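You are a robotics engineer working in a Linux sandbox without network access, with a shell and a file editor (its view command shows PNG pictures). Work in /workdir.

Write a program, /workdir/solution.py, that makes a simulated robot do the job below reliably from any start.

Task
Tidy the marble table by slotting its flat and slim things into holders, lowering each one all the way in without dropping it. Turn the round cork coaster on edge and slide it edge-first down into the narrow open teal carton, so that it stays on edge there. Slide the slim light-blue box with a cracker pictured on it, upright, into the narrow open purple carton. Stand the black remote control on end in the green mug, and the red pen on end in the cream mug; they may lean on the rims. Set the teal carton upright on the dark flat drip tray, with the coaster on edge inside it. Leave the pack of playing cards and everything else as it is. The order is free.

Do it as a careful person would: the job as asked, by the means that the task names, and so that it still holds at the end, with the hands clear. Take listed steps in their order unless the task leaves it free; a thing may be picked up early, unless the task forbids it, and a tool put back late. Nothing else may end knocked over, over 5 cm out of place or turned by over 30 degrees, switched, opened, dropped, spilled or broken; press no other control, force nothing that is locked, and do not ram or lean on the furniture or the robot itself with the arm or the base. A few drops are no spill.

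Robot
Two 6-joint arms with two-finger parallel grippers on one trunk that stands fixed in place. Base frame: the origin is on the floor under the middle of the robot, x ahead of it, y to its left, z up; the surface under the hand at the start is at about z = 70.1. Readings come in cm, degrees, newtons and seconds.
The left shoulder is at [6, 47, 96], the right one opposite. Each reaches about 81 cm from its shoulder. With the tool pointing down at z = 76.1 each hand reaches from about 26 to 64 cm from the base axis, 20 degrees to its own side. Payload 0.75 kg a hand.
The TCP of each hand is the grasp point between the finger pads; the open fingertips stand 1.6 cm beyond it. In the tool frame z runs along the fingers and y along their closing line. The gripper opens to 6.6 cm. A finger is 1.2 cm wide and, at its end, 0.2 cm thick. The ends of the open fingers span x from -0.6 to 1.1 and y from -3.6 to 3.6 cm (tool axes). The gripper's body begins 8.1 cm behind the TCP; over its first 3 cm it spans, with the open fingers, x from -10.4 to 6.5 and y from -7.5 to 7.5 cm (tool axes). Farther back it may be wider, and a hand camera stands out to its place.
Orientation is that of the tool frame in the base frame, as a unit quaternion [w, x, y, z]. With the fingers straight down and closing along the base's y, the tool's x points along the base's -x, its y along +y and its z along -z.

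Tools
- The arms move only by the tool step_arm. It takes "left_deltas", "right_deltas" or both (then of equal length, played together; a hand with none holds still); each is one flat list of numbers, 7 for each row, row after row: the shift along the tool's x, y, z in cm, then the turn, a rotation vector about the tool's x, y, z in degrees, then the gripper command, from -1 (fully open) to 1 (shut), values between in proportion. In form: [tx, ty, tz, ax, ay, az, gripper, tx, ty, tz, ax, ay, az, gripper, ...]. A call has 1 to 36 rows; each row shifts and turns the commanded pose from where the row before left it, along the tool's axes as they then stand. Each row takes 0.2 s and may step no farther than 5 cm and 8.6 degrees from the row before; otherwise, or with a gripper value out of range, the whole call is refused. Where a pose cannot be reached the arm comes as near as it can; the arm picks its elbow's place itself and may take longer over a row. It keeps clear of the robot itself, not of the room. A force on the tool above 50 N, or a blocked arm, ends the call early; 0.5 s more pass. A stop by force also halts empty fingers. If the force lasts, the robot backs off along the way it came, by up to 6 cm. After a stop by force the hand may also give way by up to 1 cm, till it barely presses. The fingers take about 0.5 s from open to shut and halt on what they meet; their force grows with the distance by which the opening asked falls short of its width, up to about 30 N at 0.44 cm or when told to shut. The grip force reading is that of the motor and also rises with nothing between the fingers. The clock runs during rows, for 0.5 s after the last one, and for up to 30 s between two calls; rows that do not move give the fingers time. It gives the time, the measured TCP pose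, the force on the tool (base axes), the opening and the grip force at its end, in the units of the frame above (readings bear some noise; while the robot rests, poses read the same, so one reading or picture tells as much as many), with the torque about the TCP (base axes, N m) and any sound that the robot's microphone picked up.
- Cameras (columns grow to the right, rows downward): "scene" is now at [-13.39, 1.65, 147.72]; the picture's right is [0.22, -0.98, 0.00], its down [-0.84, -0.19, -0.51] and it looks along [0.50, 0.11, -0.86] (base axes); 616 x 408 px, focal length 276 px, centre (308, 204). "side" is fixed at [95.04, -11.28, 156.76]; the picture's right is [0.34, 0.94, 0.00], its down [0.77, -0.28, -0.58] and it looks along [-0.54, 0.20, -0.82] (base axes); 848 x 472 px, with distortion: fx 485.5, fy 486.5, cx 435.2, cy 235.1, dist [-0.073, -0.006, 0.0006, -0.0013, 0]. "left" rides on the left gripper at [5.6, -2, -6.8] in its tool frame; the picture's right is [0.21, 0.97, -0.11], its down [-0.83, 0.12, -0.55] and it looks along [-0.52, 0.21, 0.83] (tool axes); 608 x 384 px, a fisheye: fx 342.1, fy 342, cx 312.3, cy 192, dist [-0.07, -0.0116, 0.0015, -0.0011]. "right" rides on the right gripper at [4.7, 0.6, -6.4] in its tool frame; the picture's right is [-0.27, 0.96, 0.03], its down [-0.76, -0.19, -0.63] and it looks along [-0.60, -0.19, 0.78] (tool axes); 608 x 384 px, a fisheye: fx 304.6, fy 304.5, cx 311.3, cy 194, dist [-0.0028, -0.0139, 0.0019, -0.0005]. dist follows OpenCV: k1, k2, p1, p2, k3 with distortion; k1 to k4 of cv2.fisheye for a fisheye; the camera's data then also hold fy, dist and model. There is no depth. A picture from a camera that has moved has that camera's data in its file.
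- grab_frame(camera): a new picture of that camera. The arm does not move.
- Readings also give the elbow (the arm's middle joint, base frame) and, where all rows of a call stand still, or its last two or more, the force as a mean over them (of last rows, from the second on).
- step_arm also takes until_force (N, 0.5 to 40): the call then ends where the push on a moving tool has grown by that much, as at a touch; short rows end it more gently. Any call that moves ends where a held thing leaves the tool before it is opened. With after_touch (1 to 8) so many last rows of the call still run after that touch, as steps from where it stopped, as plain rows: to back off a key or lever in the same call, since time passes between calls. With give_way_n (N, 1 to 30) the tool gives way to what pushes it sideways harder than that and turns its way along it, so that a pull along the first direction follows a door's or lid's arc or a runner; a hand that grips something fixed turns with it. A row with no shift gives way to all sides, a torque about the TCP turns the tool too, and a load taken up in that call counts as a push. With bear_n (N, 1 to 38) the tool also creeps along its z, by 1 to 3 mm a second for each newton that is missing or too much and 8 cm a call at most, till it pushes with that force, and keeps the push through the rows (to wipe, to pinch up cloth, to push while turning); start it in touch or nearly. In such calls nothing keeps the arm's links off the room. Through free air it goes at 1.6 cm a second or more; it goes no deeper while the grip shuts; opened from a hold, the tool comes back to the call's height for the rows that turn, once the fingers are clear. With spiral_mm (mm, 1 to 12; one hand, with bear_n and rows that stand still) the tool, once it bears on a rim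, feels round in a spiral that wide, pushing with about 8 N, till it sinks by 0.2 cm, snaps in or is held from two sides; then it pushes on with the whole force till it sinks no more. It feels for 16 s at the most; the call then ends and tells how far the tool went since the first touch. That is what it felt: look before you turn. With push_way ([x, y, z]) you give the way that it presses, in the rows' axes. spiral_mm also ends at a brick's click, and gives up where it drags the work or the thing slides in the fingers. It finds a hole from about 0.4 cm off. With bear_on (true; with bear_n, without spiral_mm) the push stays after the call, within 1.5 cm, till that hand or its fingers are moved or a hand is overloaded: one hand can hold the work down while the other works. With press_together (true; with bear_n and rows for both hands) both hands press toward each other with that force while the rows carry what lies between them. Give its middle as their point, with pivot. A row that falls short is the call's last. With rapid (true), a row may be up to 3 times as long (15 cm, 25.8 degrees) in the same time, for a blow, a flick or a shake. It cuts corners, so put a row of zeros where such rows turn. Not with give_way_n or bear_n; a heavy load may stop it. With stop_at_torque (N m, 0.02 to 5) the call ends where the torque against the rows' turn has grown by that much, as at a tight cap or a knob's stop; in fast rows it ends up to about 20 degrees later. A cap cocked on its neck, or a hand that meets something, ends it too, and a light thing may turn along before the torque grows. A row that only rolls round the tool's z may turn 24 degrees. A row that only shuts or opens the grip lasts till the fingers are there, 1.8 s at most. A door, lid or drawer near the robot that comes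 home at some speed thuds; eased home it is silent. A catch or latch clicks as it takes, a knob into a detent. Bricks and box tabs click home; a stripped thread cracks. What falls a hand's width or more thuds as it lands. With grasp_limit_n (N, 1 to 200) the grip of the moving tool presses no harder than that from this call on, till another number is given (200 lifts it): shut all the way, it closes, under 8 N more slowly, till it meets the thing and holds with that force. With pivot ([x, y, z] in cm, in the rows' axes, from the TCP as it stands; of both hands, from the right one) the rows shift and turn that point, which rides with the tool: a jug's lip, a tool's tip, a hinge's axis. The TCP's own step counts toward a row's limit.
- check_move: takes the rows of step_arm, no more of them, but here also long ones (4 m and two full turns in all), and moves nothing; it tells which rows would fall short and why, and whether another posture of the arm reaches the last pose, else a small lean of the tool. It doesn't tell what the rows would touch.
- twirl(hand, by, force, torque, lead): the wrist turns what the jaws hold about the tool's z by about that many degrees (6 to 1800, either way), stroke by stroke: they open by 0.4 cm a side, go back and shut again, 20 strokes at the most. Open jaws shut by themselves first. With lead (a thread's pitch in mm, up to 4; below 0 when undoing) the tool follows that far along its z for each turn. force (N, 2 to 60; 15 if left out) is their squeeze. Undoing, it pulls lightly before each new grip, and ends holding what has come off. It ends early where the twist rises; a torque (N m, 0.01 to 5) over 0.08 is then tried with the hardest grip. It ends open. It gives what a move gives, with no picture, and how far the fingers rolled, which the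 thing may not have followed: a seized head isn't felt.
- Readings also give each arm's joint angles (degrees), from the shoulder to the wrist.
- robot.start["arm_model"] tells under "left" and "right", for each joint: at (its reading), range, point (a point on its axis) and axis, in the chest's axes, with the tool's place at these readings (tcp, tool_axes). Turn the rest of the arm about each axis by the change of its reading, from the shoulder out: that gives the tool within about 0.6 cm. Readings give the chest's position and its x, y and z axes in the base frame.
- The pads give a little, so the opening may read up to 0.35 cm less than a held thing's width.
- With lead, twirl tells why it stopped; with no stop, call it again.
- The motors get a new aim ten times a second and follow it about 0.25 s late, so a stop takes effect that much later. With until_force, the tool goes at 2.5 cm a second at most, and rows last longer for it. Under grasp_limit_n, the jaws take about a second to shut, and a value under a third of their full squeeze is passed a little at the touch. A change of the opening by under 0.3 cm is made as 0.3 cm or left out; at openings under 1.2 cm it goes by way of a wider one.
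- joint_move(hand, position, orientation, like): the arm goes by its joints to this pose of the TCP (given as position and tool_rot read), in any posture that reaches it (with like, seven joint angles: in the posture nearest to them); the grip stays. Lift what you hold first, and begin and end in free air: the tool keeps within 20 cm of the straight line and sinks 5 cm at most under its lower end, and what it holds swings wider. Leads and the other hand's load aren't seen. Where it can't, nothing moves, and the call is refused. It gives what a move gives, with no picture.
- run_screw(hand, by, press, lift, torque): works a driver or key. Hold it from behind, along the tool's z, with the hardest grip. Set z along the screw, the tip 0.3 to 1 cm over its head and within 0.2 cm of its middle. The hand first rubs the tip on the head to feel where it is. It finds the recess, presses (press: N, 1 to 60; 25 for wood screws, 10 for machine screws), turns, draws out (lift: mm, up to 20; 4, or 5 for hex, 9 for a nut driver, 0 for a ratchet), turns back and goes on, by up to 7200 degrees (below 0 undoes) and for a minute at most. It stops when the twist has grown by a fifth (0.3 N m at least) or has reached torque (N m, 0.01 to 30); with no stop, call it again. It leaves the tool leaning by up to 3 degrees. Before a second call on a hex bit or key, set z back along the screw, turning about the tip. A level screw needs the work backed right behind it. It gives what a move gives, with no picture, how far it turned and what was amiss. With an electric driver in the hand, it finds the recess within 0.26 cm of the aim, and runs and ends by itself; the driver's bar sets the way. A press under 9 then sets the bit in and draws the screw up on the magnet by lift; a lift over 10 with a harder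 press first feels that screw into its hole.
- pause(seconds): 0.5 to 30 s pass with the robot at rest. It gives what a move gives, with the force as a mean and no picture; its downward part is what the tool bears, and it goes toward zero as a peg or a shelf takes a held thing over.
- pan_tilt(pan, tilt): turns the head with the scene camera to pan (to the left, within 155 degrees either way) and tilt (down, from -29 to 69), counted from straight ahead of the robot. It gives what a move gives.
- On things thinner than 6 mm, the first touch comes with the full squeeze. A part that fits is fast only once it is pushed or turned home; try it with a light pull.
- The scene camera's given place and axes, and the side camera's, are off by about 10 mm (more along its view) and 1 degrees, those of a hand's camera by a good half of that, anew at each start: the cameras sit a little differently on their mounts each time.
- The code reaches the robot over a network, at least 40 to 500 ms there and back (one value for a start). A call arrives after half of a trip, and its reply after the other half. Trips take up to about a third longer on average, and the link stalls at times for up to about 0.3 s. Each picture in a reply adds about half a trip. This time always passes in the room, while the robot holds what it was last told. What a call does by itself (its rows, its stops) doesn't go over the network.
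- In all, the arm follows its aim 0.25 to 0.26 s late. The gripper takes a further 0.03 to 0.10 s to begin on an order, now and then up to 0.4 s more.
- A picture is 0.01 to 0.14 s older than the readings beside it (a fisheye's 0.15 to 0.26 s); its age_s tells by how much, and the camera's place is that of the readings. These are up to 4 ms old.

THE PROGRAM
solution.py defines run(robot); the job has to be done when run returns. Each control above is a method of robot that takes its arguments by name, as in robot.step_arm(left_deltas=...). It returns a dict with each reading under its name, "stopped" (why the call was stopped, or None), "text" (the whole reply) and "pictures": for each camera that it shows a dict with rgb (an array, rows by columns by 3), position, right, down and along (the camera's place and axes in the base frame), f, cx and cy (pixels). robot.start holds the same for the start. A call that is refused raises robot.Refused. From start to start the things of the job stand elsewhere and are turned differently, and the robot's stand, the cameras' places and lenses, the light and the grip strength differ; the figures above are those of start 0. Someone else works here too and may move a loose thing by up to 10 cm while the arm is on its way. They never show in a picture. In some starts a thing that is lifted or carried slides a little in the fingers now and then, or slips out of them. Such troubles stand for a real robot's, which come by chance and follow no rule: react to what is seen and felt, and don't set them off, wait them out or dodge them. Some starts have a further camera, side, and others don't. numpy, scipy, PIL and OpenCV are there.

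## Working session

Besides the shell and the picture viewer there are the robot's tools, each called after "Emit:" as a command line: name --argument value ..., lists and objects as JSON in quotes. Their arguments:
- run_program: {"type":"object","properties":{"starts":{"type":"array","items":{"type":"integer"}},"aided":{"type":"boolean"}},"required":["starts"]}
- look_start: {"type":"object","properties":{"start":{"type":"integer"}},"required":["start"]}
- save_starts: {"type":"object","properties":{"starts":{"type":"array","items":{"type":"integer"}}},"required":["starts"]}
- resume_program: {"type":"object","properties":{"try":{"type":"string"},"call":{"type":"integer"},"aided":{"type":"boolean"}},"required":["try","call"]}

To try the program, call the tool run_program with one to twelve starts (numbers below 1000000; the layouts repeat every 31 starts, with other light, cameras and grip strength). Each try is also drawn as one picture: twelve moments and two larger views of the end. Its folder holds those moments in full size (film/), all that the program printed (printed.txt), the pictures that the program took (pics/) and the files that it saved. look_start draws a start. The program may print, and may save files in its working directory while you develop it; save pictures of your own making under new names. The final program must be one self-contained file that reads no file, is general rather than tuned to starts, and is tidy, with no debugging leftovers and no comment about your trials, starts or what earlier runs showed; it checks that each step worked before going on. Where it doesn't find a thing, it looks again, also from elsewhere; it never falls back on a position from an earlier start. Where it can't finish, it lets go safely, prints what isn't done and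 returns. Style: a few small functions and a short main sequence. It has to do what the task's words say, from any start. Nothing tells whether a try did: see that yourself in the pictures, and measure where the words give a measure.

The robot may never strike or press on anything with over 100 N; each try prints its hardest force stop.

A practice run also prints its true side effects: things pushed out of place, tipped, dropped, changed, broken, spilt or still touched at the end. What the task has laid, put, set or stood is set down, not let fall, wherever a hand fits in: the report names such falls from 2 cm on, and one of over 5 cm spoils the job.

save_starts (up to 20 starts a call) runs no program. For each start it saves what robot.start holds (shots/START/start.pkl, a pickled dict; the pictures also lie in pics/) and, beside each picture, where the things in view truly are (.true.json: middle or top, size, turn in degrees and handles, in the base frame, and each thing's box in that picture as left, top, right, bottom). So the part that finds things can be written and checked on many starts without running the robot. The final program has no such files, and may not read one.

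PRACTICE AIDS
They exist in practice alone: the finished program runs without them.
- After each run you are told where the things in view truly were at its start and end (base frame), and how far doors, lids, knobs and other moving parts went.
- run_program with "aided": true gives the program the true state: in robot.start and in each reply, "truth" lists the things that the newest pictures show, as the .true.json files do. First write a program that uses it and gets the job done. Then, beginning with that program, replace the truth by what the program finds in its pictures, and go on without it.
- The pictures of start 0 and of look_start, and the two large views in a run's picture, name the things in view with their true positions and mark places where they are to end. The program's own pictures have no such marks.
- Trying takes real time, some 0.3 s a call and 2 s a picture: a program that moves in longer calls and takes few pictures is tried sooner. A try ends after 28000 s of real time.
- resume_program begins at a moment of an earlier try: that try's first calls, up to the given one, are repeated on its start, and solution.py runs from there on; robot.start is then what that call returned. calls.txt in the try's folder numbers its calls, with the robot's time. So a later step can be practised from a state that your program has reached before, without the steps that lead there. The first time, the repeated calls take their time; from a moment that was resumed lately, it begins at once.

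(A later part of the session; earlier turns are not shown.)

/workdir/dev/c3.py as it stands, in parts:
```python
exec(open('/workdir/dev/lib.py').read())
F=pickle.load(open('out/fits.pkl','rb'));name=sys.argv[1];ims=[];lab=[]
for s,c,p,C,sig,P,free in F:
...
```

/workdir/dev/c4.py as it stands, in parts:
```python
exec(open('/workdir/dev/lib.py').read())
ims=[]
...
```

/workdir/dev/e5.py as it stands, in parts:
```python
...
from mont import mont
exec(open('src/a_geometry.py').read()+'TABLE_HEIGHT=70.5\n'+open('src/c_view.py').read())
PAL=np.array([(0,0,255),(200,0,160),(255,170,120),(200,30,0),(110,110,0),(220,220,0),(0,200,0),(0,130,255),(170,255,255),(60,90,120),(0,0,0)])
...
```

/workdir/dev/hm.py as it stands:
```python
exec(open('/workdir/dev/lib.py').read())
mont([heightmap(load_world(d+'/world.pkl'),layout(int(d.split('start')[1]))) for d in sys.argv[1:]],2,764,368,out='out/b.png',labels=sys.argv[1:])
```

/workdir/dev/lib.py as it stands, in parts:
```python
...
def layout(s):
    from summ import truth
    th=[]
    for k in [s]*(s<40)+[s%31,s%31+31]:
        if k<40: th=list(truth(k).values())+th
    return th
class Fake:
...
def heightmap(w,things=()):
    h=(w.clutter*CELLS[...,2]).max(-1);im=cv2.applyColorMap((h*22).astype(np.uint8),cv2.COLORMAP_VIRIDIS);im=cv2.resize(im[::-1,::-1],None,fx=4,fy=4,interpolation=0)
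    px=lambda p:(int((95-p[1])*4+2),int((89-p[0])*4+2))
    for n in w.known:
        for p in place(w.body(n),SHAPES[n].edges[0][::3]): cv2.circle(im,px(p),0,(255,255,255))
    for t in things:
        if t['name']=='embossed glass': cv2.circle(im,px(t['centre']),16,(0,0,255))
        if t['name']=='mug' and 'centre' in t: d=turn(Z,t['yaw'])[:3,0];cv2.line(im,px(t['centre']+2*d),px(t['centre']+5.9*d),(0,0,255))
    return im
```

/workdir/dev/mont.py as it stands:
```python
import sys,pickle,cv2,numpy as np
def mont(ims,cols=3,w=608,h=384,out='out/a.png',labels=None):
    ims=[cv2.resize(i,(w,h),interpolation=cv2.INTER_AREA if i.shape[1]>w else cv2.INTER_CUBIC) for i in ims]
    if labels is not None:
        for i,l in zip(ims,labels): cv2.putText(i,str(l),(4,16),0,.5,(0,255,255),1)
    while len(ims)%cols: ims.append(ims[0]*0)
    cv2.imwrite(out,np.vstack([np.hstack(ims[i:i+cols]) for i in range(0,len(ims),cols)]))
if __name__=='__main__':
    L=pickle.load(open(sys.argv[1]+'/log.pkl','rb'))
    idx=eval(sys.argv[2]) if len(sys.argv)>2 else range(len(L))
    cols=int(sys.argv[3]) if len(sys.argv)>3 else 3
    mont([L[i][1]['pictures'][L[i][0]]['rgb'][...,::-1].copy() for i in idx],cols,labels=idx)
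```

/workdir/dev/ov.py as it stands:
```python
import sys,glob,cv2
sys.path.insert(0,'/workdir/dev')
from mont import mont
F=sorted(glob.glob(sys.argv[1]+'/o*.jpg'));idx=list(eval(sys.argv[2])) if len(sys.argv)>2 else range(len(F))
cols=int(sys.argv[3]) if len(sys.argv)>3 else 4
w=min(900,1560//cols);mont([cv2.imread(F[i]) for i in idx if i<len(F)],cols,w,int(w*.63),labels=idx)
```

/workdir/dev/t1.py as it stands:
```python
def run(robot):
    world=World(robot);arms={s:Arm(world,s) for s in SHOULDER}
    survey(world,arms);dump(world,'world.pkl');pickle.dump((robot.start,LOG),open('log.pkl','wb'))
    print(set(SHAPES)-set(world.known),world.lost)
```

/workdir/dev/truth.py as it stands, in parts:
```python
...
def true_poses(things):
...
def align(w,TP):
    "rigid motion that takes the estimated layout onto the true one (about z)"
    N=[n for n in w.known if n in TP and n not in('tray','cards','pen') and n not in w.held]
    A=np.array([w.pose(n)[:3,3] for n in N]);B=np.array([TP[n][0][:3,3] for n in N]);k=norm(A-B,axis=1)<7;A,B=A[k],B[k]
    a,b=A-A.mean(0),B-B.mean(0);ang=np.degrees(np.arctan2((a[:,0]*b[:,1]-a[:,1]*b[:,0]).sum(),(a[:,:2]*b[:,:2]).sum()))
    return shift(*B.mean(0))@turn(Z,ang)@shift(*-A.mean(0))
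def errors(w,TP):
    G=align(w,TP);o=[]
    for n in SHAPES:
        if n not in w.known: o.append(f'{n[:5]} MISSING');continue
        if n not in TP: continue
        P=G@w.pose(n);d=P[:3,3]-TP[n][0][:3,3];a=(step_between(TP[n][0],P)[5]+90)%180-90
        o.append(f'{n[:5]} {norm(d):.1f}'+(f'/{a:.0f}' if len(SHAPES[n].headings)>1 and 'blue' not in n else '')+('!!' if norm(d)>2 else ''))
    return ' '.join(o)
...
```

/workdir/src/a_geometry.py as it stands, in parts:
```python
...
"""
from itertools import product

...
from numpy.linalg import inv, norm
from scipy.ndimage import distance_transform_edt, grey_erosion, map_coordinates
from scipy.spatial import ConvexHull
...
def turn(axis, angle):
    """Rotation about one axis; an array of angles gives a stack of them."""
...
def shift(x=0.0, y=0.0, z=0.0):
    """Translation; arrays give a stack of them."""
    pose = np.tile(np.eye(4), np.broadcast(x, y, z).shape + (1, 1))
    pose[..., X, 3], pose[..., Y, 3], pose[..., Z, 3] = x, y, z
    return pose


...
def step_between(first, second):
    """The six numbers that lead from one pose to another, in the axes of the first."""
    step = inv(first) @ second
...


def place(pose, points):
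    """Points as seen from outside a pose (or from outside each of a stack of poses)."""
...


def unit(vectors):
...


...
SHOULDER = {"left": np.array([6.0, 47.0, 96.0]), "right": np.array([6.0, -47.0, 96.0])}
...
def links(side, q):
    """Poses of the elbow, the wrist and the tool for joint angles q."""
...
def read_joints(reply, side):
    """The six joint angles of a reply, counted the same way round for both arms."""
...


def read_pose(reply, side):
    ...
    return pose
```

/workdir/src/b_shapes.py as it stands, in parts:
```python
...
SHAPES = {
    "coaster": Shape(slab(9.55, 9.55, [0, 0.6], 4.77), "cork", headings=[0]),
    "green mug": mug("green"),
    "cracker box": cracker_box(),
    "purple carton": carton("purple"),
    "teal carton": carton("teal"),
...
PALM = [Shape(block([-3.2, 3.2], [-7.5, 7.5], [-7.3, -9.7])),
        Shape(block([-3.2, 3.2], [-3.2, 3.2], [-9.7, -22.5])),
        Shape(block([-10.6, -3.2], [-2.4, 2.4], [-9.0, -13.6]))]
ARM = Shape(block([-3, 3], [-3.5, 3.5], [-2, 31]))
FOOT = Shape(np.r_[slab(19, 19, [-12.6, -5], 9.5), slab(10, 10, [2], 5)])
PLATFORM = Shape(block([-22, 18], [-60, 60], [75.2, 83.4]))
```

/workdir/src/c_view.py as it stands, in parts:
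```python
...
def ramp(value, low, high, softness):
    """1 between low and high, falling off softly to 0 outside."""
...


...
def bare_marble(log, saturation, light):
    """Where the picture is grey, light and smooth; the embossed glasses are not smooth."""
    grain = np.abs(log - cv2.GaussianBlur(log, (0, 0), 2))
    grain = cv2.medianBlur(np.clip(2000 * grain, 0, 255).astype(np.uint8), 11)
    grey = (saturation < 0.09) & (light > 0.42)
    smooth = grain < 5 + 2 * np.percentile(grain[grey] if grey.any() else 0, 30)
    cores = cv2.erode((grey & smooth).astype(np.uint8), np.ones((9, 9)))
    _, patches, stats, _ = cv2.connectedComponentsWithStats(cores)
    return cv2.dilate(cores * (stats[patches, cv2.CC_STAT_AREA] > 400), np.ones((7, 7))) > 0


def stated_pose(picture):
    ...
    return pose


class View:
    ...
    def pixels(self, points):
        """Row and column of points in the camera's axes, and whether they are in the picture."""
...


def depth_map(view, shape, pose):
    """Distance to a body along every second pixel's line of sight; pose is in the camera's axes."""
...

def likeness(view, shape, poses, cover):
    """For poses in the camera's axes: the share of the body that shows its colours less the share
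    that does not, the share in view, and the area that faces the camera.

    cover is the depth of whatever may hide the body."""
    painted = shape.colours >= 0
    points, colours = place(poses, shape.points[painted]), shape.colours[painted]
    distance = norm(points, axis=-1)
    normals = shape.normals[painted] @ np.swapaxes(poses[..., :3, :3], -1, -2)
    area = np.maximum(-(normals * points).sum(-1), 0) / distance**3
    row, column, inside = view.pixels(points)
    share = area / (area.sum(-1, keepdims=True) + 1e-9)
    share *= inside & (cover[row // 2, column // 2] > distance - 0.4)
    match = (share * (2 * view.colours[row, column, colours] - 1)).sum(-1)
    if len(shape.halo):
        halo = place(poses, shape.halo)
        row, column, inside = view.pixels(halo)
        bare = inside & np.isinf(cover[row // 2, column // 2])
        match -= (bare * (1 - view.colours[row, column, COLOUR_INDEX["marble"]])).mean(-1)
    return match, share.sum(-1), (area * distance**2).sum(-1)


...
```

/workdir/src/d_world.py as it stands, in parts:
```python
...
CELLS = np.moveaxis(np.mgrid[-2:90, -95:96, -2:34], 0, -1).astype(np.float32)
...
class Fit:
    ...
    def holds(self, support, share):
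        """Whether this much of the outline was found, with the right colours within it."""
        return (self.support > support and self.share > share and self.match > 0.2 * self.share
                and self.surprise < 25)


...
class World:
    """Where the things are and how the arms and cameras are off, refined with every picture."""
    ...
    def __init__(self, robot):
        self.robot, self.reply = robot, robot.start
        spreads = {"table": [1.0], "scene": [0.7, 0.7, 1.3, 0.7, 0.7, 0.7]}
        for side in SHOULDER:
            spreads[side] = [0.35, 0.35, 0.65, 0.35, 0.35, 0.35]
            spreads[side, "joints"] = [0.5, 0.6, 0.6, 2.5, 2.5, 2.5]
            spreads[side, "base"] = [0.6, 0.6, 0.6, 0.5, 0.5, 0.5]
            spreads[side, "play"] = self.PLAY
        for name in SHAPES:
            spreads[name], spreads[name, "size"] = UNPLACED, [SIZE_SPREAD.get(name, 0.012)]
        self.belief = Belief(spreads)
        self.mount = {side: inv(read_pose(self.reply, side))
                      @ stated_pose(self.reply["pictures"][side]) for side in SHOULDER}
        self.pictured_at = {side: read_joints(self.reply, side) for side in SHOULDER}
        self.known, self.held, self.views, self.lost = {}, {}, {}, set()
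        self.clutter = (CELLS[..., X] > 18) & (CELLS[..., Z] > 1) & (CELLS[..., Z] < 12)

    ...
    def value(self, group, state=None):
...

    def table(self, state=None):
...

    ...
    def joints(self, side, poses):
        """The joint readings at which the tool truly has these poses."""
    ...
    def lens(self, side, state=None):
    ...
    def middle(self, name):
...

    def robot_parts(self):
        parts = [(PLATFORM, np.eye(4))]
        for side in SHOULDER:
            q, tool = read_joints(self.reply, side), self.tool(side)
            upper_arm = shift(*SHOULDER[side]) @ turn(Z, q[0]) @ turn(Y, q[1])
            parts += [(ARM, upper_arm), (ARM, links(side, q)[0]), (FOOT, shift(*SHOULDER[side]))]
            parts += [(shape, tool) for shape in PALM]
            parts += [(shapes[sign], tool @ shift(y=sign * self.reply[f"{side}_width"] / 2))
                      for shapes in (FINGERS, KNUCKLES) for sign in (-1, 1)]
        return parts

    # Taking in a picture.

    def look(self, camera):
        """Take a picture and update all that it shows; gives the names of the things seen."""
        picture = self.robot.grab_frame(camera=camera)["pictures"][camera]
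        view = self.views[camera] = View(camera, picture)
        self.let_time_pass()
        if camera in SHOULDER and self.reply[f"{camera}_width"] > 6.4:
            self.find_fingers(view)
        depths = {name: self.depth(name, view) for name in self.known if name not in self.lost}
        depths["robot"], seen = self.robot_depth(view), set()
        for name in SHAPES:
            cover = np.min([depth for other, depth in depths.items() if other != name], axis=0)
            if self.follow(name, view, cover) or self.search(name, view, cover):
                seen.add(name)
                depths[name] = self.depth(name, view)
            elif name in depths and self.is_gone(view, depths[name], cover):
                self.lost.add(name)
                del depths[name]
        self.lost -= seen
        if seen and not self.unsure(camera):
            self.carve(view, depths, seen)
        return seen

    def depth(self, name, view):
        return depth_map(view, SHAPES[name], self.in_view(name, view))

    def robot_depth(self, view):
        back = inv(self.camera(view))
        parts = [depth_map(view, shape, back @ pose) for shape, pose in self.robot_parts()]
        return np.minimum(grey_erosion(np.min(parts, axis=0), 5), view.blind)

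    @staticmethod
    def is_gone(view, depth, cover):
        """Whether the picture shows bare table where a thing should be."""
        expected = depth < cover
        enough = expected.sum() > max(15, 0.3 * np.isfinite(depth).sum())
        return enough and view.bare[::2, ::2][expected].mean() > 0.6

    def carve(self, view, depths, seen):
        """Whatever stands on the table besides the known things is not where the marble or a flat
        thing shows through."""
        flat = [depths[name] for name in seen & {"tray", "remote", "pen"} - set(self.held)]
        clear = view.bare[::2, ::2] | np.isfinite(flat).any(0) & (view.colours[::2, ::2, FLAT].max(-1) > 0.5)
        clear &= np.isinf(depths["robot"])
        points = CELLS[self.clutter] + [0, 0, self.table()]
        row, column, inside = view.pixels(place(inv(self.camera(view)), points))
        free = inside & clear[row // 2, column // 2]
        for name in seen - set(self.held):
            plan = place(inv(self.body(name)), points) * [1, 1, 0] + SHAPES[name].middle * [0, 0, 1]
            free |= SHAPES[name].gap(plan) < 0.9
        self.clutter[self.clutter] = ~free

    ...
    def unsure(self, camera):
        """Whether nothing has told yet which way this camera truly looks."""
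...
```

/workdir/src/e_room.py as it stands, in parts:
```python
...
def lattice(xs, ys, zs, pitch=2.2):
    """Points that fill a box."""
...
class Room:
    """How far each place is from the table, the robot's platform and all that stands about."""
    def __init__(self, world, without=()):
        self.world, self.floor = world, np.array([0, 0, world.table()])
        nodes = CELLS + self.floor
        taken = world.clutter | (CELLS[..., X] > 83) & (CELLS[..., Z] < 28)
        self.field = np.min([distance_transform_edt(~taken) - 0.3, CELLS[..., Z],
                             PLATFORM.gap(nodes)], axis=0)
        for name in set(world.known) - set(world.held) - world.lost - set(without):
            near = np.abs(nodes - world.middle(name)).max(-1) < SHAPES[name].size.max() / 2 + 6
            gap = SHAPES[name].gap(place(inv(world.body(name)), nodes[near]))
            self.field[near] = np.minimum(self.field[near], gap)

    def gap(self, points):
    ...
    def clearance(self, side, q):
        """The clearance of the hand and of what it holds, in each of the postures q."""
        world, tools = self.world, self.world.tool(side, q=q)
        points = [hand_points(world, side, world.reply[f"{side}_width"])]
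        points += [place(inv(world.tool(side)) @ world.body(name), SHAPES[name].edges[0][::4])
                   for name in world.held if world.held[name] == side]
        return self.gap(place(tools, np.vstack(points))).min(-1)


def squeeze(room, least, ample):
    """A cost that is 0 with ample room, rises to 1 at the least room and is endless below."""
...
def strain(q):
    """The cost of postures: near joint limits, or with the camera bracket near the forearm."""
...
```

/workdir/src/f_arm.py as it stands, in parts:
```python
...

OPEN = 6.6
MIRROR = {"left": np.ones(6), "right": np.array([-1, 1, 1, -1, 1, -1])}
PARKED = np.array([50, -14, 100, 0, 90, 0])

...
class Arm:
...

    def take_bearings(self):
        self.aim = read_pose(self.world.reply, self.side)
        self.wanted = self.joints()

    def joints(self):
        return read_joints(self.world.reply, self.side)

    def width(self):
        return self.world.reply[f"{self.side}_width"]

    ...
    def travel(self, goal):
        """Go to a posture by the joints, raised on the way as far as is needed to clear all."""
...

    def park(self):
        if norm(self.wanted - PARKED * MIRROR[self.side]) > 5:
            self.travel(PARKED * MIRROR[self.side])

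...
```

View /workdir/out/a.png

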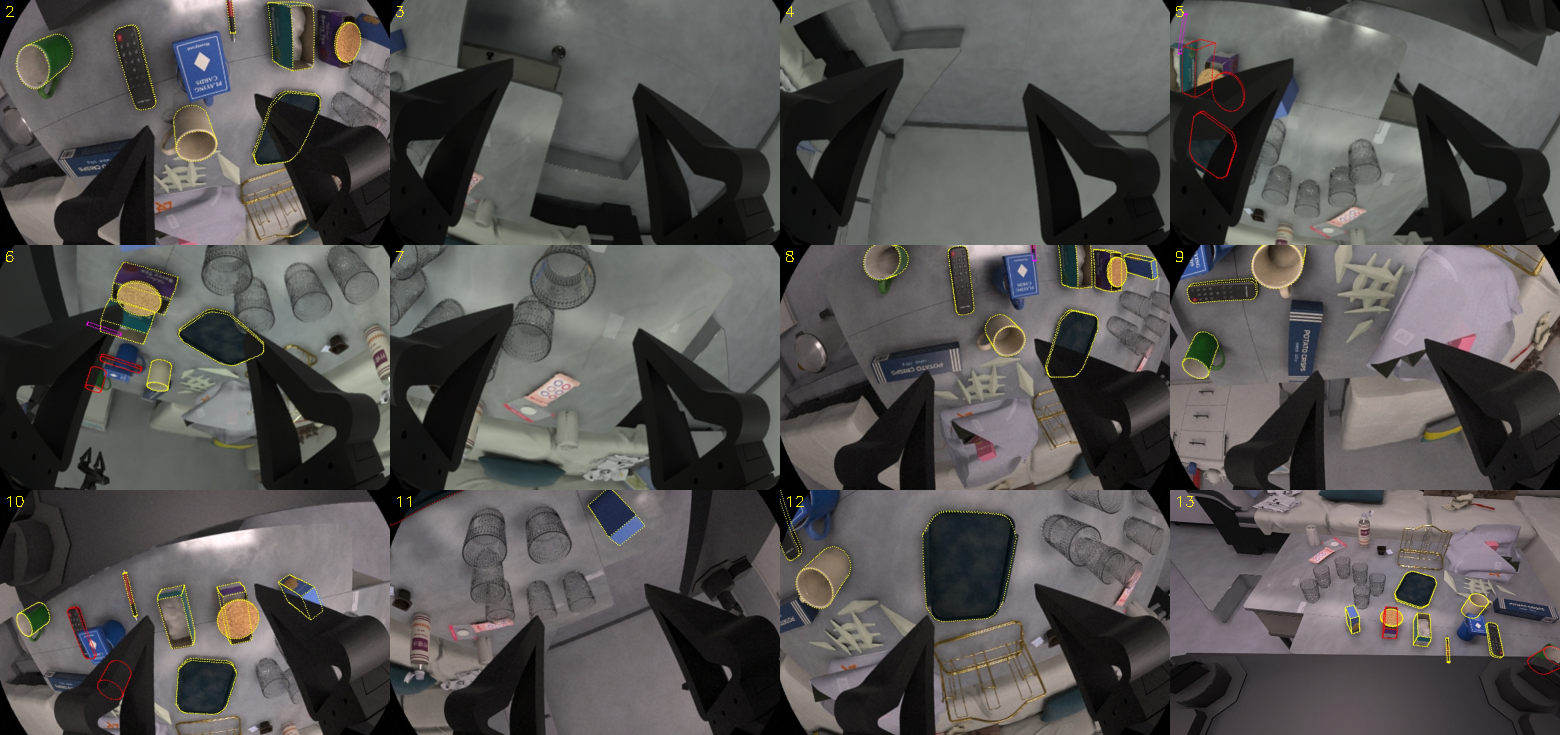

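View /workdir/out/b.png

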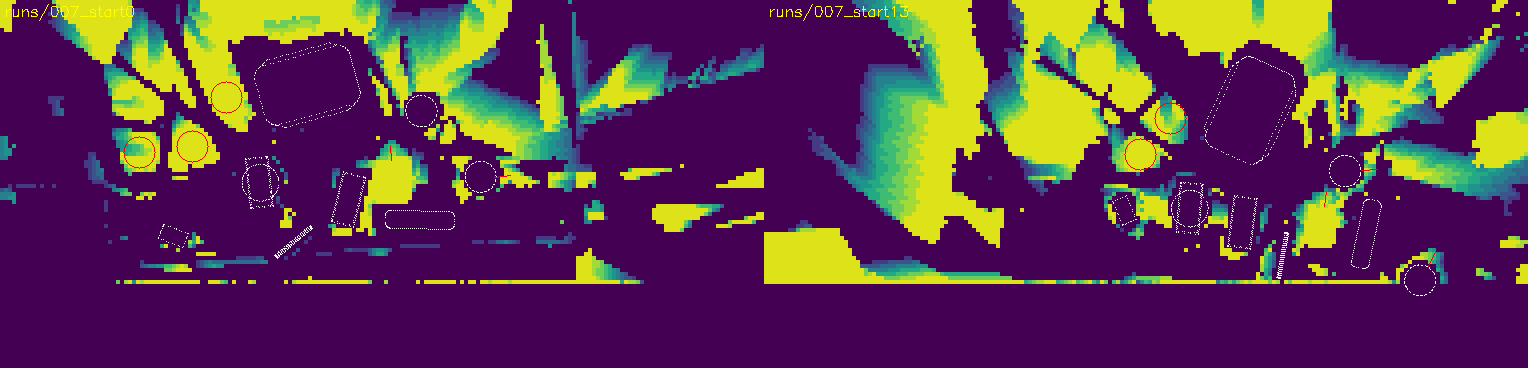

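```bash
cd /workdir && python3 - <<'E'
p='src/d_world.py'; s=open(p).read()
a=s.index('    def robot_parts');b=s.index('    # Taking in a picture.')
s=s[:a]+'''    def hand_parts(self, side):
        tool, width = self.tool(side), self.reply[f"{side}_width"]
        return [(shape, tool) for shape in PALM] + [
            (shapes[sign], tool @ shift(y=sign * width / 2))
            for shapes in (FINGERS, KNUCKLES) for sign in (-1, 1)]

    def load(self, side):
        return [(SHAPES[name], self.body(name)) for name in self.held if self.held[name] == side]

    def robot_parts(self):
        parts = [(PLATFORM, np.eye(4))]
        for side in SHOULDER:
            q, shoulder = read_joints(self.reply, side), shift(*SHOULDER[side])
            parts += [(FOOT, shoulder), (ARM, shoulder @ turn(Z, q[0]) @ turn(Y, q[1])),
                      (ARM, links(side, q)[0]), *self.hand_parts(side)]
        return parts

'''+s[b:]
s=s.replace('''    def robot_depth(self, view):
        back = inv(self.camera(view))
        parts = [depth_map(view, shape, back @ pose) for shape, pose in self.robot_parts()]
        return np.minimum(grey_erosion(np.min(parts, axis=0), 5), view.blind)
''','''    def cover(self, view, parts):
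        """The depth beyond which these parts, and the rim of the lens, hide the view."""
        back = inv(self.camera(view))
        depths = [depth_map(view, shape, back @ pose) for shape, pose in parts]
        return np.minimum(grey_erosion(np.min(depths, axis=0), 5), view.blind)
''').replace("self.robot_depth(view)","self.cover(view, self.robot_parts())")
s=s.replace("elif name in depths and self.is_gone(view, depths[name], cover):","elif name in depths and not self.unsure(camera) and is_bare(view, depths[name], cover):")
a=s.index('    @staticmethod');b=s.index('    def carve')
s=s[:a]+s[b:]
s=s.replace("(CELLS[..., X] > 18)","(CELLS[..., X] > 20)")
open(p,'w').write(s)
p='src/c_view.py'; s=open(p).read()
s=s.replace('''def likeness(''','''def is_bare(view, depth, cover):
    """Whether the picture shows bare table where the body of this depth map should be."""
    expected = depth < cover
    enough = expected.sum() > max(15, 0.3 * np.isfinite(depth).sum())
    return enough and view.bare[::2, ::2][expected].mean() > 0.6


def likeness(''')
open(p,'w').write(s)
p='src/e_room.py'; s=open(p).read()
s=s.replace('''        points += [place(inv(world.tool(side)) @ world.body(name), SHAPES[name].edges[0][::4])
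                   for name in world.held if world.held[name] == side]
''','''        points += [place(inv(world.tool(side)) @ body, shape.edges[0][::4])
                   for shape, body in world.load(side)]
''')
open(p,'w').write(s)
p='src/f_arm.py'; s=open(p).read()
s=s.replace('''    def take_bearings(self):
        self.aim = read_pose(self.world.reply, self.side)
        self.wanted = self.joints()
''','''    def take_bearings(self):
        """Command the pose that the arm has, so that the rows to come start from a known one."""
        robot, reply, side = self.world.robot, self.world.reply, self.side
        self.aim, self.wanted = read_pose(reply, side), self.joints()
        with suppress(robot.Refused):
            self.world.reply = robot.joint_move(
                hand=side, position=list(reply[f"{side}_position"]),
                orientation=list(reply[f"{side}_tool_rot"]), like=list(reply[f"{side}_joint angles"]))
''')
s=s.replace('''    def park(self):''','''    def look_at(self, points, weights, near, freedom):
        """Take a picture from the posture, within some degrees of freedom from near, that has the
        best view of the points; gives how well each of them was in view."""
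        world, side, view = self.world, self.side, self.world.views[self.side]
        offsets = RANDOM.normal(size=(2500, 6)) * np.linspace(0, 1, 2500)[:, None]**0.5
        q = near + freedom * offsets * [0.8, 0.5, 0.6, 0.8, 0.8, 2]
        lenses = world.tool(side, q=q) @ world.lens(side)
        row, column, inside = view.pixels(place(inv(lenses), points))
        clear = np.isinf(grey_erosion(world.cover(view, world.hand_parts(side) + world.load(side)), 5))
        sight = lenses[:, None, :3, 3] - points
        quality = (inside * clear[row // 2, column // 2] * ramp(unit(sight)[..., Z], 0.55, 9, 0.4)
                   * np.minimum(1, 36 / norm(sight, axis=-1))**2)
        room = Room(world).clearance(side, q)
        cost = (strain(q) + squeeze(room, min(2.5, room[0] - 0.1), 5) + norm(offsets, axis=1) / 4
                - 8 * quality @ weights / (np.max(quality @ weights) + 1e-6))
        best = np.argmin(np.where(lenses[:, Z, 3] > min(lenses[0, Z, 3] - 1, world.table() + 28), cost, np.inf))
        self.travel(q[best])
        return world.look(side), quality[best]

    def park(self):''')
s=s.replace("OPEN = 6.6\n","OPEN = 6.6\nRANDOM = np.random.default_rng(0)\n")
open(p,'w').write(s)
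p='src/a_geometry.py'; s=open(p).read()
s=s.replace("from itertools","from contextlib import suppress\nfrom itertools")
open(p,'w').write(s)
E
cat > src/h_jobs.py <<'E'
# ---------------------------------------------------------------- the job

LOOKING_DOWN = np.array([0, 10, 80, 0, 90, 0])


def take_turn(arms, side):
    """The arm on this side, with the other one out of its way."""
    for arm in arms.values():
        if arm.side != side:
            arm.park()
    return arms[side]


def facing(side, point):
    """A raised posture with the hand over the table, turned toward a point."""
    x, y = (point - SHOULDER[side])[:2]
    return LOOKING_DOWN + [np.degrees(np.arctan2(y, x)), 0, 0, 0, 0, 0]


def survey(world, arms, margin):
    """Look over the table with each hand's camera, to a margin beyond the things known so far."""
    ys = [world.middle(name)[Y] for name in world.known] or [-40, 40]
    points = lattice([22, 68], [min(ys) - margin, max(ys) + margin], [world.table()] * 2, 5)
    weights = np.ones(len(points))
    for side in arms:
        arm = take_turn(arms, side)
        for _ in range(5):
            closeness = weights / (1 + (norm(points - SHOULDER[side], axis=1) / 60)**6)
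            near = facing(side, closeness @ points / closeness.sum())
            weights *= 1 - 0.6 * arm.look_at(points, weights, near, 30)[1]
    arm.park()
    world.look("scene")


def first_look(world):
    world.reply = world.robot.pan_tilt(pan=world.reply["head pan, tilt"][0], tilt=52)
    for camera in ("scene", *SHOULDER):
        world.look(camera)
E
sed -i 's/survey(world,arms);/first_look(world);survey(world,arms,15);/' dev/t1.py; dev/build.sh dev/hooks.py dev/t1.py
```

```text
1072 solution.py
```

Emit:
run_program --starts '[13,6]' --aided true

```text
start 13: the program ran to its end; ended at 75 s after 31 calls; force stops 0; side effects: none; picture: runs/008_start13/film.png
truly, at the start (base frame, cm): remote control middle [31.2, -55.5, 71.9], turned 78.0 degrees; mug top [19.6, -68.6, 71.7], turned -30.0 degrees; pen middle [26.5, -34.9, 71.5], turned -10.0 degrees; coaster middle [37.7, -11.5, 78.6], turned -96.0 degrees; tea carton top [34.3, -24.8, 71.3], turned 173.0 degrees; cracker box middle [37.4, 4.8, 77.1], turned 113.0 degrees; tea carton top [37.7, -11.5, 71.3], turned -6.0 degrees; peppermint tea box middle [34.3, -24.8, 74.7], turned 173.0 degrees; drip tray middle [62.2, -26.6, 71.8], turned 155.0 degrees; pack of cards middle [32.5, -44.1, 81.5], turned -96.0 degrees; berry tea box middle [37.7, -11.5, 74.7], turned -6.0 degrees; mug middle [35.8, -44.5, 75.8], turned -6.0 degrees; embossed glass middle [51.0, 1.3, 76.4], turned 13.0 degrees; mug middle [46.9, -52.0, 75.8], turned -88.0 degrees; embossed glass middle [59.9, -6.0, 76.4], turned 18.0 degrees; mug middle [21.2, -69.5, 75.8], turned -30.0 degrees
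truly, at the end (base frame, cm): remote control middle [31.2, -55.5, 71.9], turned 78.0 degrees; mug top [19.6, -68.6, 71.7], turned -30.0 degrees; pen middle [26.5, -34.9, 71.5], turned -10.0 degrees; mug top [46.9, -50.2, 71.7], turned -88.0 degrees; coaster middle [37.7, -11.5, 78.6], turned -96.0 degrees; tea carton top [34.3, -24.8, 71.3], turned 173.0 degrees; cracker box middle [37.4, 4.8, 77.1], turned 113.0 degrees; tea carton top [37.7, -11.5, 71.3], turned -6.0 degrees; peppermint tea box middle [34.3, -24.8, 74.7], turned 173.0 degrees; drip tray middle [62.2, -26.6, 71.8], turned 155.0 degrees; mug middle [21.2, -69.5, 75.8], turned -30.0 degrees; pack of cards middle [32.5, -44.1, 81.5], turned -96.0 degrees; crisp box middle [47.0, -74.8, 73.1], turned -104.0 degrees; mug middle [35.8, -44.5, 75.8], turned -6.0 degrees; mug middle [46.9, -52.0, 75.8], turned -88.0 degrees; tea box flap middle [64.6, -69.0, 85.3], turned to 75.1 degrees (shut 0.0, open 160.0)
truly, parts that move: tea box flap turns from 0 (shut) to 160 (open) degrees: 75.1 at the start, 75.1 to 75.1 on the way, 75.1 at the end
set() set()

start 6: the program ran to its end; ended at 98 s after 33 calls; force stops 0; side effects: none; picture: runs/008_start6/film.png
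truly, at the start (base frame, cm): remote control middle [24.0, 6.5, 72.2], turned 16.0 degrees; pen middle [24.2, 25.9, 71.9], turned -59.0 degrees; mug top [51.8, 1.2, 72.1], turned 108.0 degrees; coaster middle [40.8, 43.8, 78.9], turned -97.0 degrees; cracker box middle [49.2, 68.1, 77.4], turned 171.0 degrees; tea carton top [40.8, 43.8, 71.6], turned -7.0 degrees; peppermint tea box middle [39.0, 26.0, 75.0], turned 63.0 degrees; drip tray middle [70.6, 28.0, 72.1], turned 170.0 degrees; pack of cards middle [35.3, 11.2, 81.8], turned -97.0 degrees; mug middle [38.6, 10.8, 76.1], turned -7.0 degrees; mug middle [28.0, -13.8, 76.1], turned -157.0 degrees; berry tea box middle [40.8, 43.8, 75.0], turned -7.0 degrees; mug middle [51.3, 2.9, 76.1], turned 108.0 degrees; crisp box middle [48.3, -19.1, 73.5], turned -72.0 degrees; embossed glass middle [57.6, 58.0, 76.4], turned -15.0 degrees; folded paper middle [60.7, 2.4, 71.9], its own corners [[61.5, 8.7, 72.7], [59.4, -3.8, 71.4], [60.1, -3.9, 71.4], [62.0, 8.6, 72.7]], 100% lying open
truly, at the end (base frame, cm): remote control middle [24.0, 6.5, 72.2], turned 16.0 degrees; pen middle [24.2, 25.9, 71.9], turned -59.0 degrees; coaster middle [40.8, 43.8, 78.9], turned -97.0 degrees; tea carton top [39.0, 26.0, 71.6], turned 63.0 degrees; cracker box middle [49.2, 68.1, 77.4], turned 171.0 degrees; tea carton top [40.8, 43.8, 71.6], turned -7.0 degrees; peppermint tea box middle [39.0, 26.0, 75.0], turned 63.0 degrees; drip tray middle [70.6, 28.0, 72.1], turned 170.0 degrees
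set() set()
```

```bash
cd /workdir && grep -v new runs/008_start13/notes.txt | cut -c1-130;  grep -v move runs/008_start6/notes.txt; python3 dev/ov.py runs/008_start6 "range(2,14)"; python3 dev/hm.py runs/008_start*
```

```text
pic 0 scene 2.8 green teal  cream remot pen tray   
pic 1 left 2.8 teal    [-0.9  0.7  0.2 -1.6 -1.8 -0.3]
pic 2 right 2.8 green teal  cream remot pen tray   [-0.1  1.  -0.2 -3.7 -0.5  4.1]
   move r 19 to [-50. -14. 100.   0.  90.   0.] miss [-0.1  0.6  0.2  0.3  0.2  0.1] [ 0.04  0.04 -0.43] w 6.61
   move l 17 to [-63.  32.  66.  -8.  57.  32.] miss [-0.1  1.3 -0.1 -0.1  0.3 -0. ] [-0.12  0.03 -1.28] w 6.61
pic 3 left 15.2 coast green teal  cream pen tray   [ 0.1  0.1 -0.5  0.2  1.9  1.7]
   move l 11 to [-60.  34.  60. -31.  81. -26.] miss [ 0.1  1.1 -0.2  0.2  0.2 -0.1] [ 0.14  0.01 -0.96] w 6.61
pic 4 left 19.6 coast purpl teal  cream pen tray   [ 0.1 -0.   0.1 -0.1  0.2 -0.2]
   move l 17 to [-77.  28.  58.  25.  72.  61.] miss [ 0.1 -0.  -0.2 -0.1 -0.2 -0. ] [ 0.07 -0.07  0.17] w 6.61
pic 5 left 25.2 coast green purpl teal  cream pen tray   [-0.1  0.2 -0.1 -0.4 -0.3  0.3]
   move l 20 to [-73.  13.  72. -16.  53. -60.] miss [ 0.  -0.3  0.5  0.1 -0.3  0.1] [ 0.02  0.12 -0.03] w 6.61
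pic 6 left 31.3 green purpl teal  cream pen tray   [ 0.2  0.1  0.1  0.   0.2 -0.3]
   move l 14 to [-58.  21.  48. -28.  81.   5.] miss [-0.2 -0.4  0.4  0.3  0.1 -0.2] [-0.17  0.15  0.06] w 6.61
pic 7 left 36.3 coast green purpl teal  cream pen tray   [ 0.   0.1  0.  -0.3  0.1 -0. ]
   move l 41 to [ 50. -14. 100.   0.  90.   0.] miss [ 0.1 -0.5  0.   0.2 -0.1 -0.1] [-0.14  0.02  0.26] w 6.61
   move r 17 to [-19.  22.  83.   5.  81.  10.] miss [-0.1  0.4 -0.2 -0.2 -0.1 -0.1] [ 0.06 -0.17 -0.24] w 6.61
pic 8 right 51.5 green cream tray   [-0.1 -0.  -0.6 -0.1 -0.2  0.3]
   move r 12 to [-12.  14. 104. -10.  87. -52.] miss [ 0.   0.9 -0.2 -0.3 -0.1 -0.1] [ 0.03 -0.09 -0.42] w 6.61
pic 9 right 55.9 cream tray   [-0.1  0.1  0.1 -0.6 -0.  -0.7]
   move r 9 to [-11.  28.  74.  -6.  93. -56.] miss [ 0.   0.  -0.1 -0.   0.2  0.1] [-0.04  0.03  0.03] w 6.61
pic 10 right 59.8 teal  cream remot tray   [ 0.2  0.1 -0.1 -0.9 -0.1 -0.5]
   move r 12 to [ 16.  22.  85.  -4. 103. -14.] miss [-0.1 -0.2  0.1  0.  -0.5  0.1] [ 0.12 -0.03 -0.  ] w 6.61
pic 11 right 64.0 green teal  cream remot pen tray   [-0.1  0.   0.1 -0.   0.4 -0.3]
   move r 16 to [-28.  23.  79.   9.  84.  14.] miss [ 0.  -0.1  0.2 -0.1  0.2  0. ] [-0.13  0.09 -0.04] w 6.61
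pic 12 right 69.3 green cream   [-0.1 -0.1  0.3  0.1 -0.1  0.2]
   move r 16 to [-50. -14. 100.   0.  90.   0.] miss [ 0.   0.   0.1  0.3  0.3 -0.3] [-0.01  0.17 -0.06] w 6.61
pic 13 scene 74.3 coast crack purpl teal  cream remot pen tray   
   new coaster [42.49 46.83 78.3 ] 0.89 1.0
   new green mug [ 32.37 -11.61  75.19] 0.68 1.0
   new cracker box [51.68 73.12 76.38] 0.86 0.92
   new purple carton [42.5  47.22 73.85] 0.59 0.51
   new teal carton [41.98 29.53 73.83] 0.86 1.0
   new pen [26.1  29.23 70.61] 0.74 0.5
   new tray [74.51 31.91 71.1 ] 0.95 1.0
pic 0 scene 3.3 coast green crack purpl teal  pen tray   
pic 1 left 3.3 coast purpl teal  tray   [-1.1  1.   0.1  0.1 -1.6 -2.3]
   new cream mug [54.14  1.87 75.54] 0.72 1.0
pic 2 right 3.3 green teal  cream LOST {'pen'} [-1.4  0.1  0.1  0.8 -2.7 -0.5]
pic 3 left 23.0 coast green purpl teal  pen tray   [-0.   0.3 -0.3  1.6  0.3  0.4]
   new remote [25.05  7.71 71.76] 0.83 0.75
pic 4 left 27.4 coast purpl teal  remot pen tray   [-0.1 -0.   0.1 -0.  -0.1  0. ]
pic 5 left 33.0 green purpl teal  cream remot tray   [-0.  -0.1  0.1 -0.   0.1 -0.1]
pic 6 left 39.5 crack   [-0.   0.   0.1 -0.2  0.1  0.1]
pic 7 left 46.0 green teal  cream remot pen   [-0.  -0.1  0.2  0.1 -0.  -0.2]
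pic 8 right 63.4 green purpl pen   [ 0.1  0.  -0.1  0.9  0.2 -0. ]
pic 9 right 69.3 green cream remot pen tray   [ 0.1  0.   0.2 -0.2 -0.4  0.5]
pic 10 right 74.6 coast crack purpl teal  cream pen tray   [-0.  -0.3  0.1  0.1 -0.2 -0. ]
   new teal carton [40.36 27.47 74.94] 0.66 0.93
pic 11 right 80.5 coast green purpl teal  cream tray   [ 0.  -0.1 -0.   0.3  0.2 -0.2]
pic 12 right 86.8 coast crack purpl teal  cream pen tray   [ 0.1 -0.   0.1  0.2  0.3  0. ]
pic 13 scene 97.5 coast green crack purpl teal  cream remot pen tray   
```

View /workdir/out/a.png

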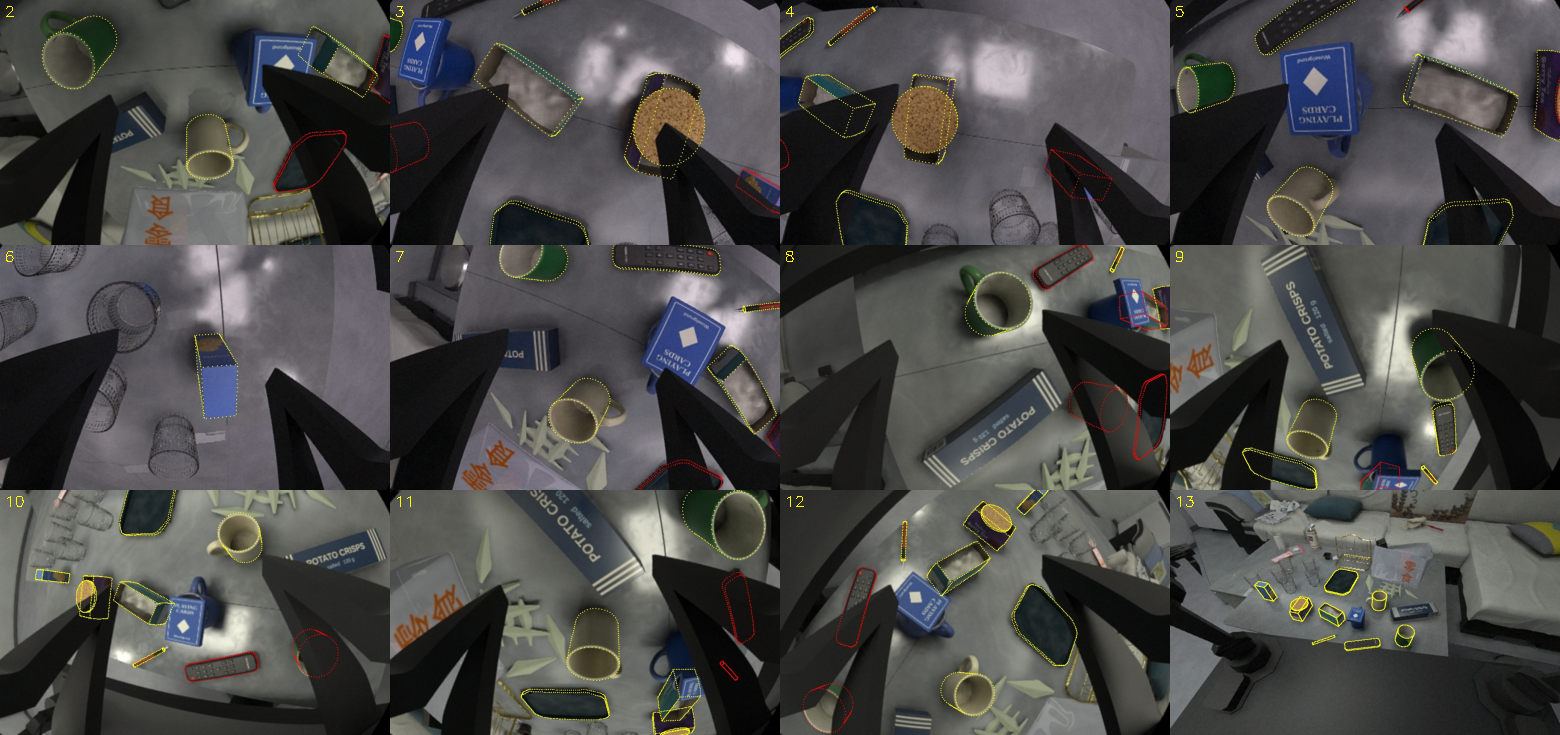

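View /workdir/out/b.png

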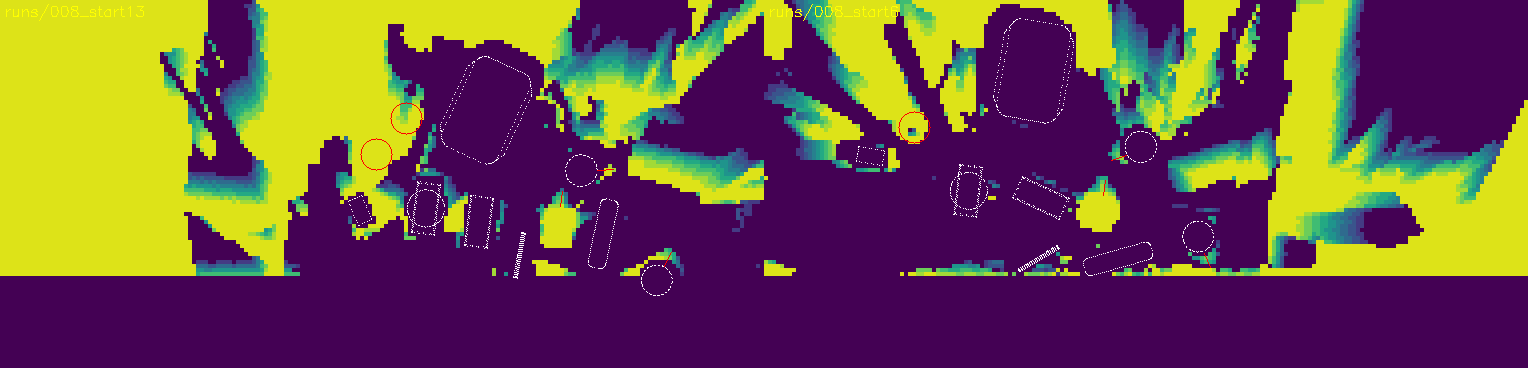

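```bash
cd /workdir && python3 - <<'E'
p='src/c_view.py'; s=open(p).read()
s=s.replace("np.uint8), 11)","np.uint8), 15)")
s=s.replace("grey = (saturation < 0.09) & (light > 0.42)","grey = grey_erosion(saturation < 0.13, 11) & (saturation < 0.09) & (light > 0.4)")
open(p,'w').write(s)
p='src/d_world.py'; s=open(p).read()
s=s.replace('''        return (self.support > support and self.share > share and self.match > 0.2 * self.share
                and self.surprise < 25)''','''        off_colour = max(0.2 - self.match / max(self.share, 0.01), 0)
        return self.support - 0.4 * off_colour > support and self.share > share and self.surprise < 25''')
s=s.replace("gap(plan) < 0.9","gap(plan) < 1.3")
open(p,'w').write(s)
p='src/e_room.py'; s=open(p).read()
s=s.replace('''        taken = world.clutter | (CELLS[..., X] > 83) & (CELLS[..., Z] < 28)
        self.field = np.min([distance_transform_edt(~taken) - 0.3,''','''        self.taken = taken = gaussian_filter(world.clutter.astype(np.float32), 0.9) > 0.38
        taken |= (CELLS[..., X] > 83) & (CELLS[..., Z] < 28)
        self.field = np.min([distance_transform_edt(~taken),''')
open(p,'w').write(s)
p='src/a_geometry.py'; s=open(p).read()
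s=s.replace("distance_transform_edt, grey","distance_transform_edt, gaussian_filter, grey")
open(p,'w').write(s)
p='dev/lib.py'; s=open(p).read()
s=s.replace("h=(w.clutter*CELLS[...,2]).max(-1)","h=np.minimum((Room(w).taken*CELLS[...,2]).max(-1),11)")
s+='''
def replay(d,n=None):
    st,L=pickle.load(open(d+'/log.pkl','rb'));f=Fake(st);w=World(f)
    for c,r,l in L[:n]: f.cur=r;w.reply=l;w.look(c)
    return w
'''
open(p,'w').write(s)
E
cat > dev/hm.py <<'E'
exec(open('/workdir/dev/lib.py').read())
ims=[]
for d in sys.argv[1:]:
    w=replay(d);th=layout(int(d.split('start')[1]));ims.append(heightmap(w,th));TP=true_poses(th);print(d,errors(w,TP),(align(w,TP)@[40,0,70,1])[:3]-[40,0,70],w.value('scene'),w.value(('left','base')),w.value(('right','base')))
mont(ims,2,764,368,out='out/b.png',labels=sys.argv[1:])
F=pickle.load(open('out/fits.pkl','rb'));E=np.array([step_between(stated_pose(p),C) for s,c,p,C,sig,P,free in F if c=='scene']);print(E.std(0),np.abs(E).max(0),E[6])
E
export OMP_NUM_THREADS=1; python3 dev/hm.py runs/00[78]_start*
```

```text
runs/007_start0 coast 0.0 crack 0.1/0 purpl 0.2/1 teal  0.0/0 remot 0.2/-1 pen 0.1/0 tray 0.2/0 [-0.43 -0.01  0.12] [ 0.13  0.22 -0.19 -0.1  -0.28 -0.07] [-0.13  0.06  0.24 -0.18  0.06 -0.21] [ 0.5   0.02 -0.    0.04  0.02  0.03]
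runs/007_start13 coast 0.1 green 0.5 crack 0.2/-2 purpl 0.3/-0 teal  0.3/-1 cream 0.2 remot 0.1/-0 pen 0.2/-1 tray 0.1/-0 [ 0.46 -0.26  0.1 ] [ 0.07  0.67  1.3  -1.04 -0.15 -1.01] [-0.1  -0.02  0.01  0.14  0.04 -0.06] [ 0.49 -0.28  0.35 -0.   -0.18 -0.27]
runs/008_start13 coast 0.1 green 0.5 crack 0.3/-1 purpl 0.2/-1 teal  0.2/-1 cream 0.2 remot 0.2/-0 pen 0.2/-0 tray 0.0/-0 [ 0.44 -0.43  0.26] [ 0.31  0.22  1.01 -1.38 -0.28 -1.02] [-0.19  0.1   0.18  0.2   0.07 -0.24] [ 0.6  -0.22 -0.01  0.21 -0.05 -0.3 ]
runs/008_start6 coast 0.1 green 0.4 crack 0.5/-0 purpl 0.3/0 teal  0.2/1 cream 0.2 remot 0.1/0 pen 0.2/-0 tray 0.3/0 [-0.82 -0.39  0.11] [ 0.84  0.63 -0.03 -0.17  0.53  0.73] [ 0.36  0.82  0.13 -0.13  0.08 -0.15] [ 0.18  0.33 -0.11 -0.22  0.17  0.27]
[0.96 0.94 1.27 0.9  0.89 0.62] [2.03 2.64 2.72 2.79 1.96 1.89] [1.05 1.74 0.17 0.14 0.42 0.44]
```

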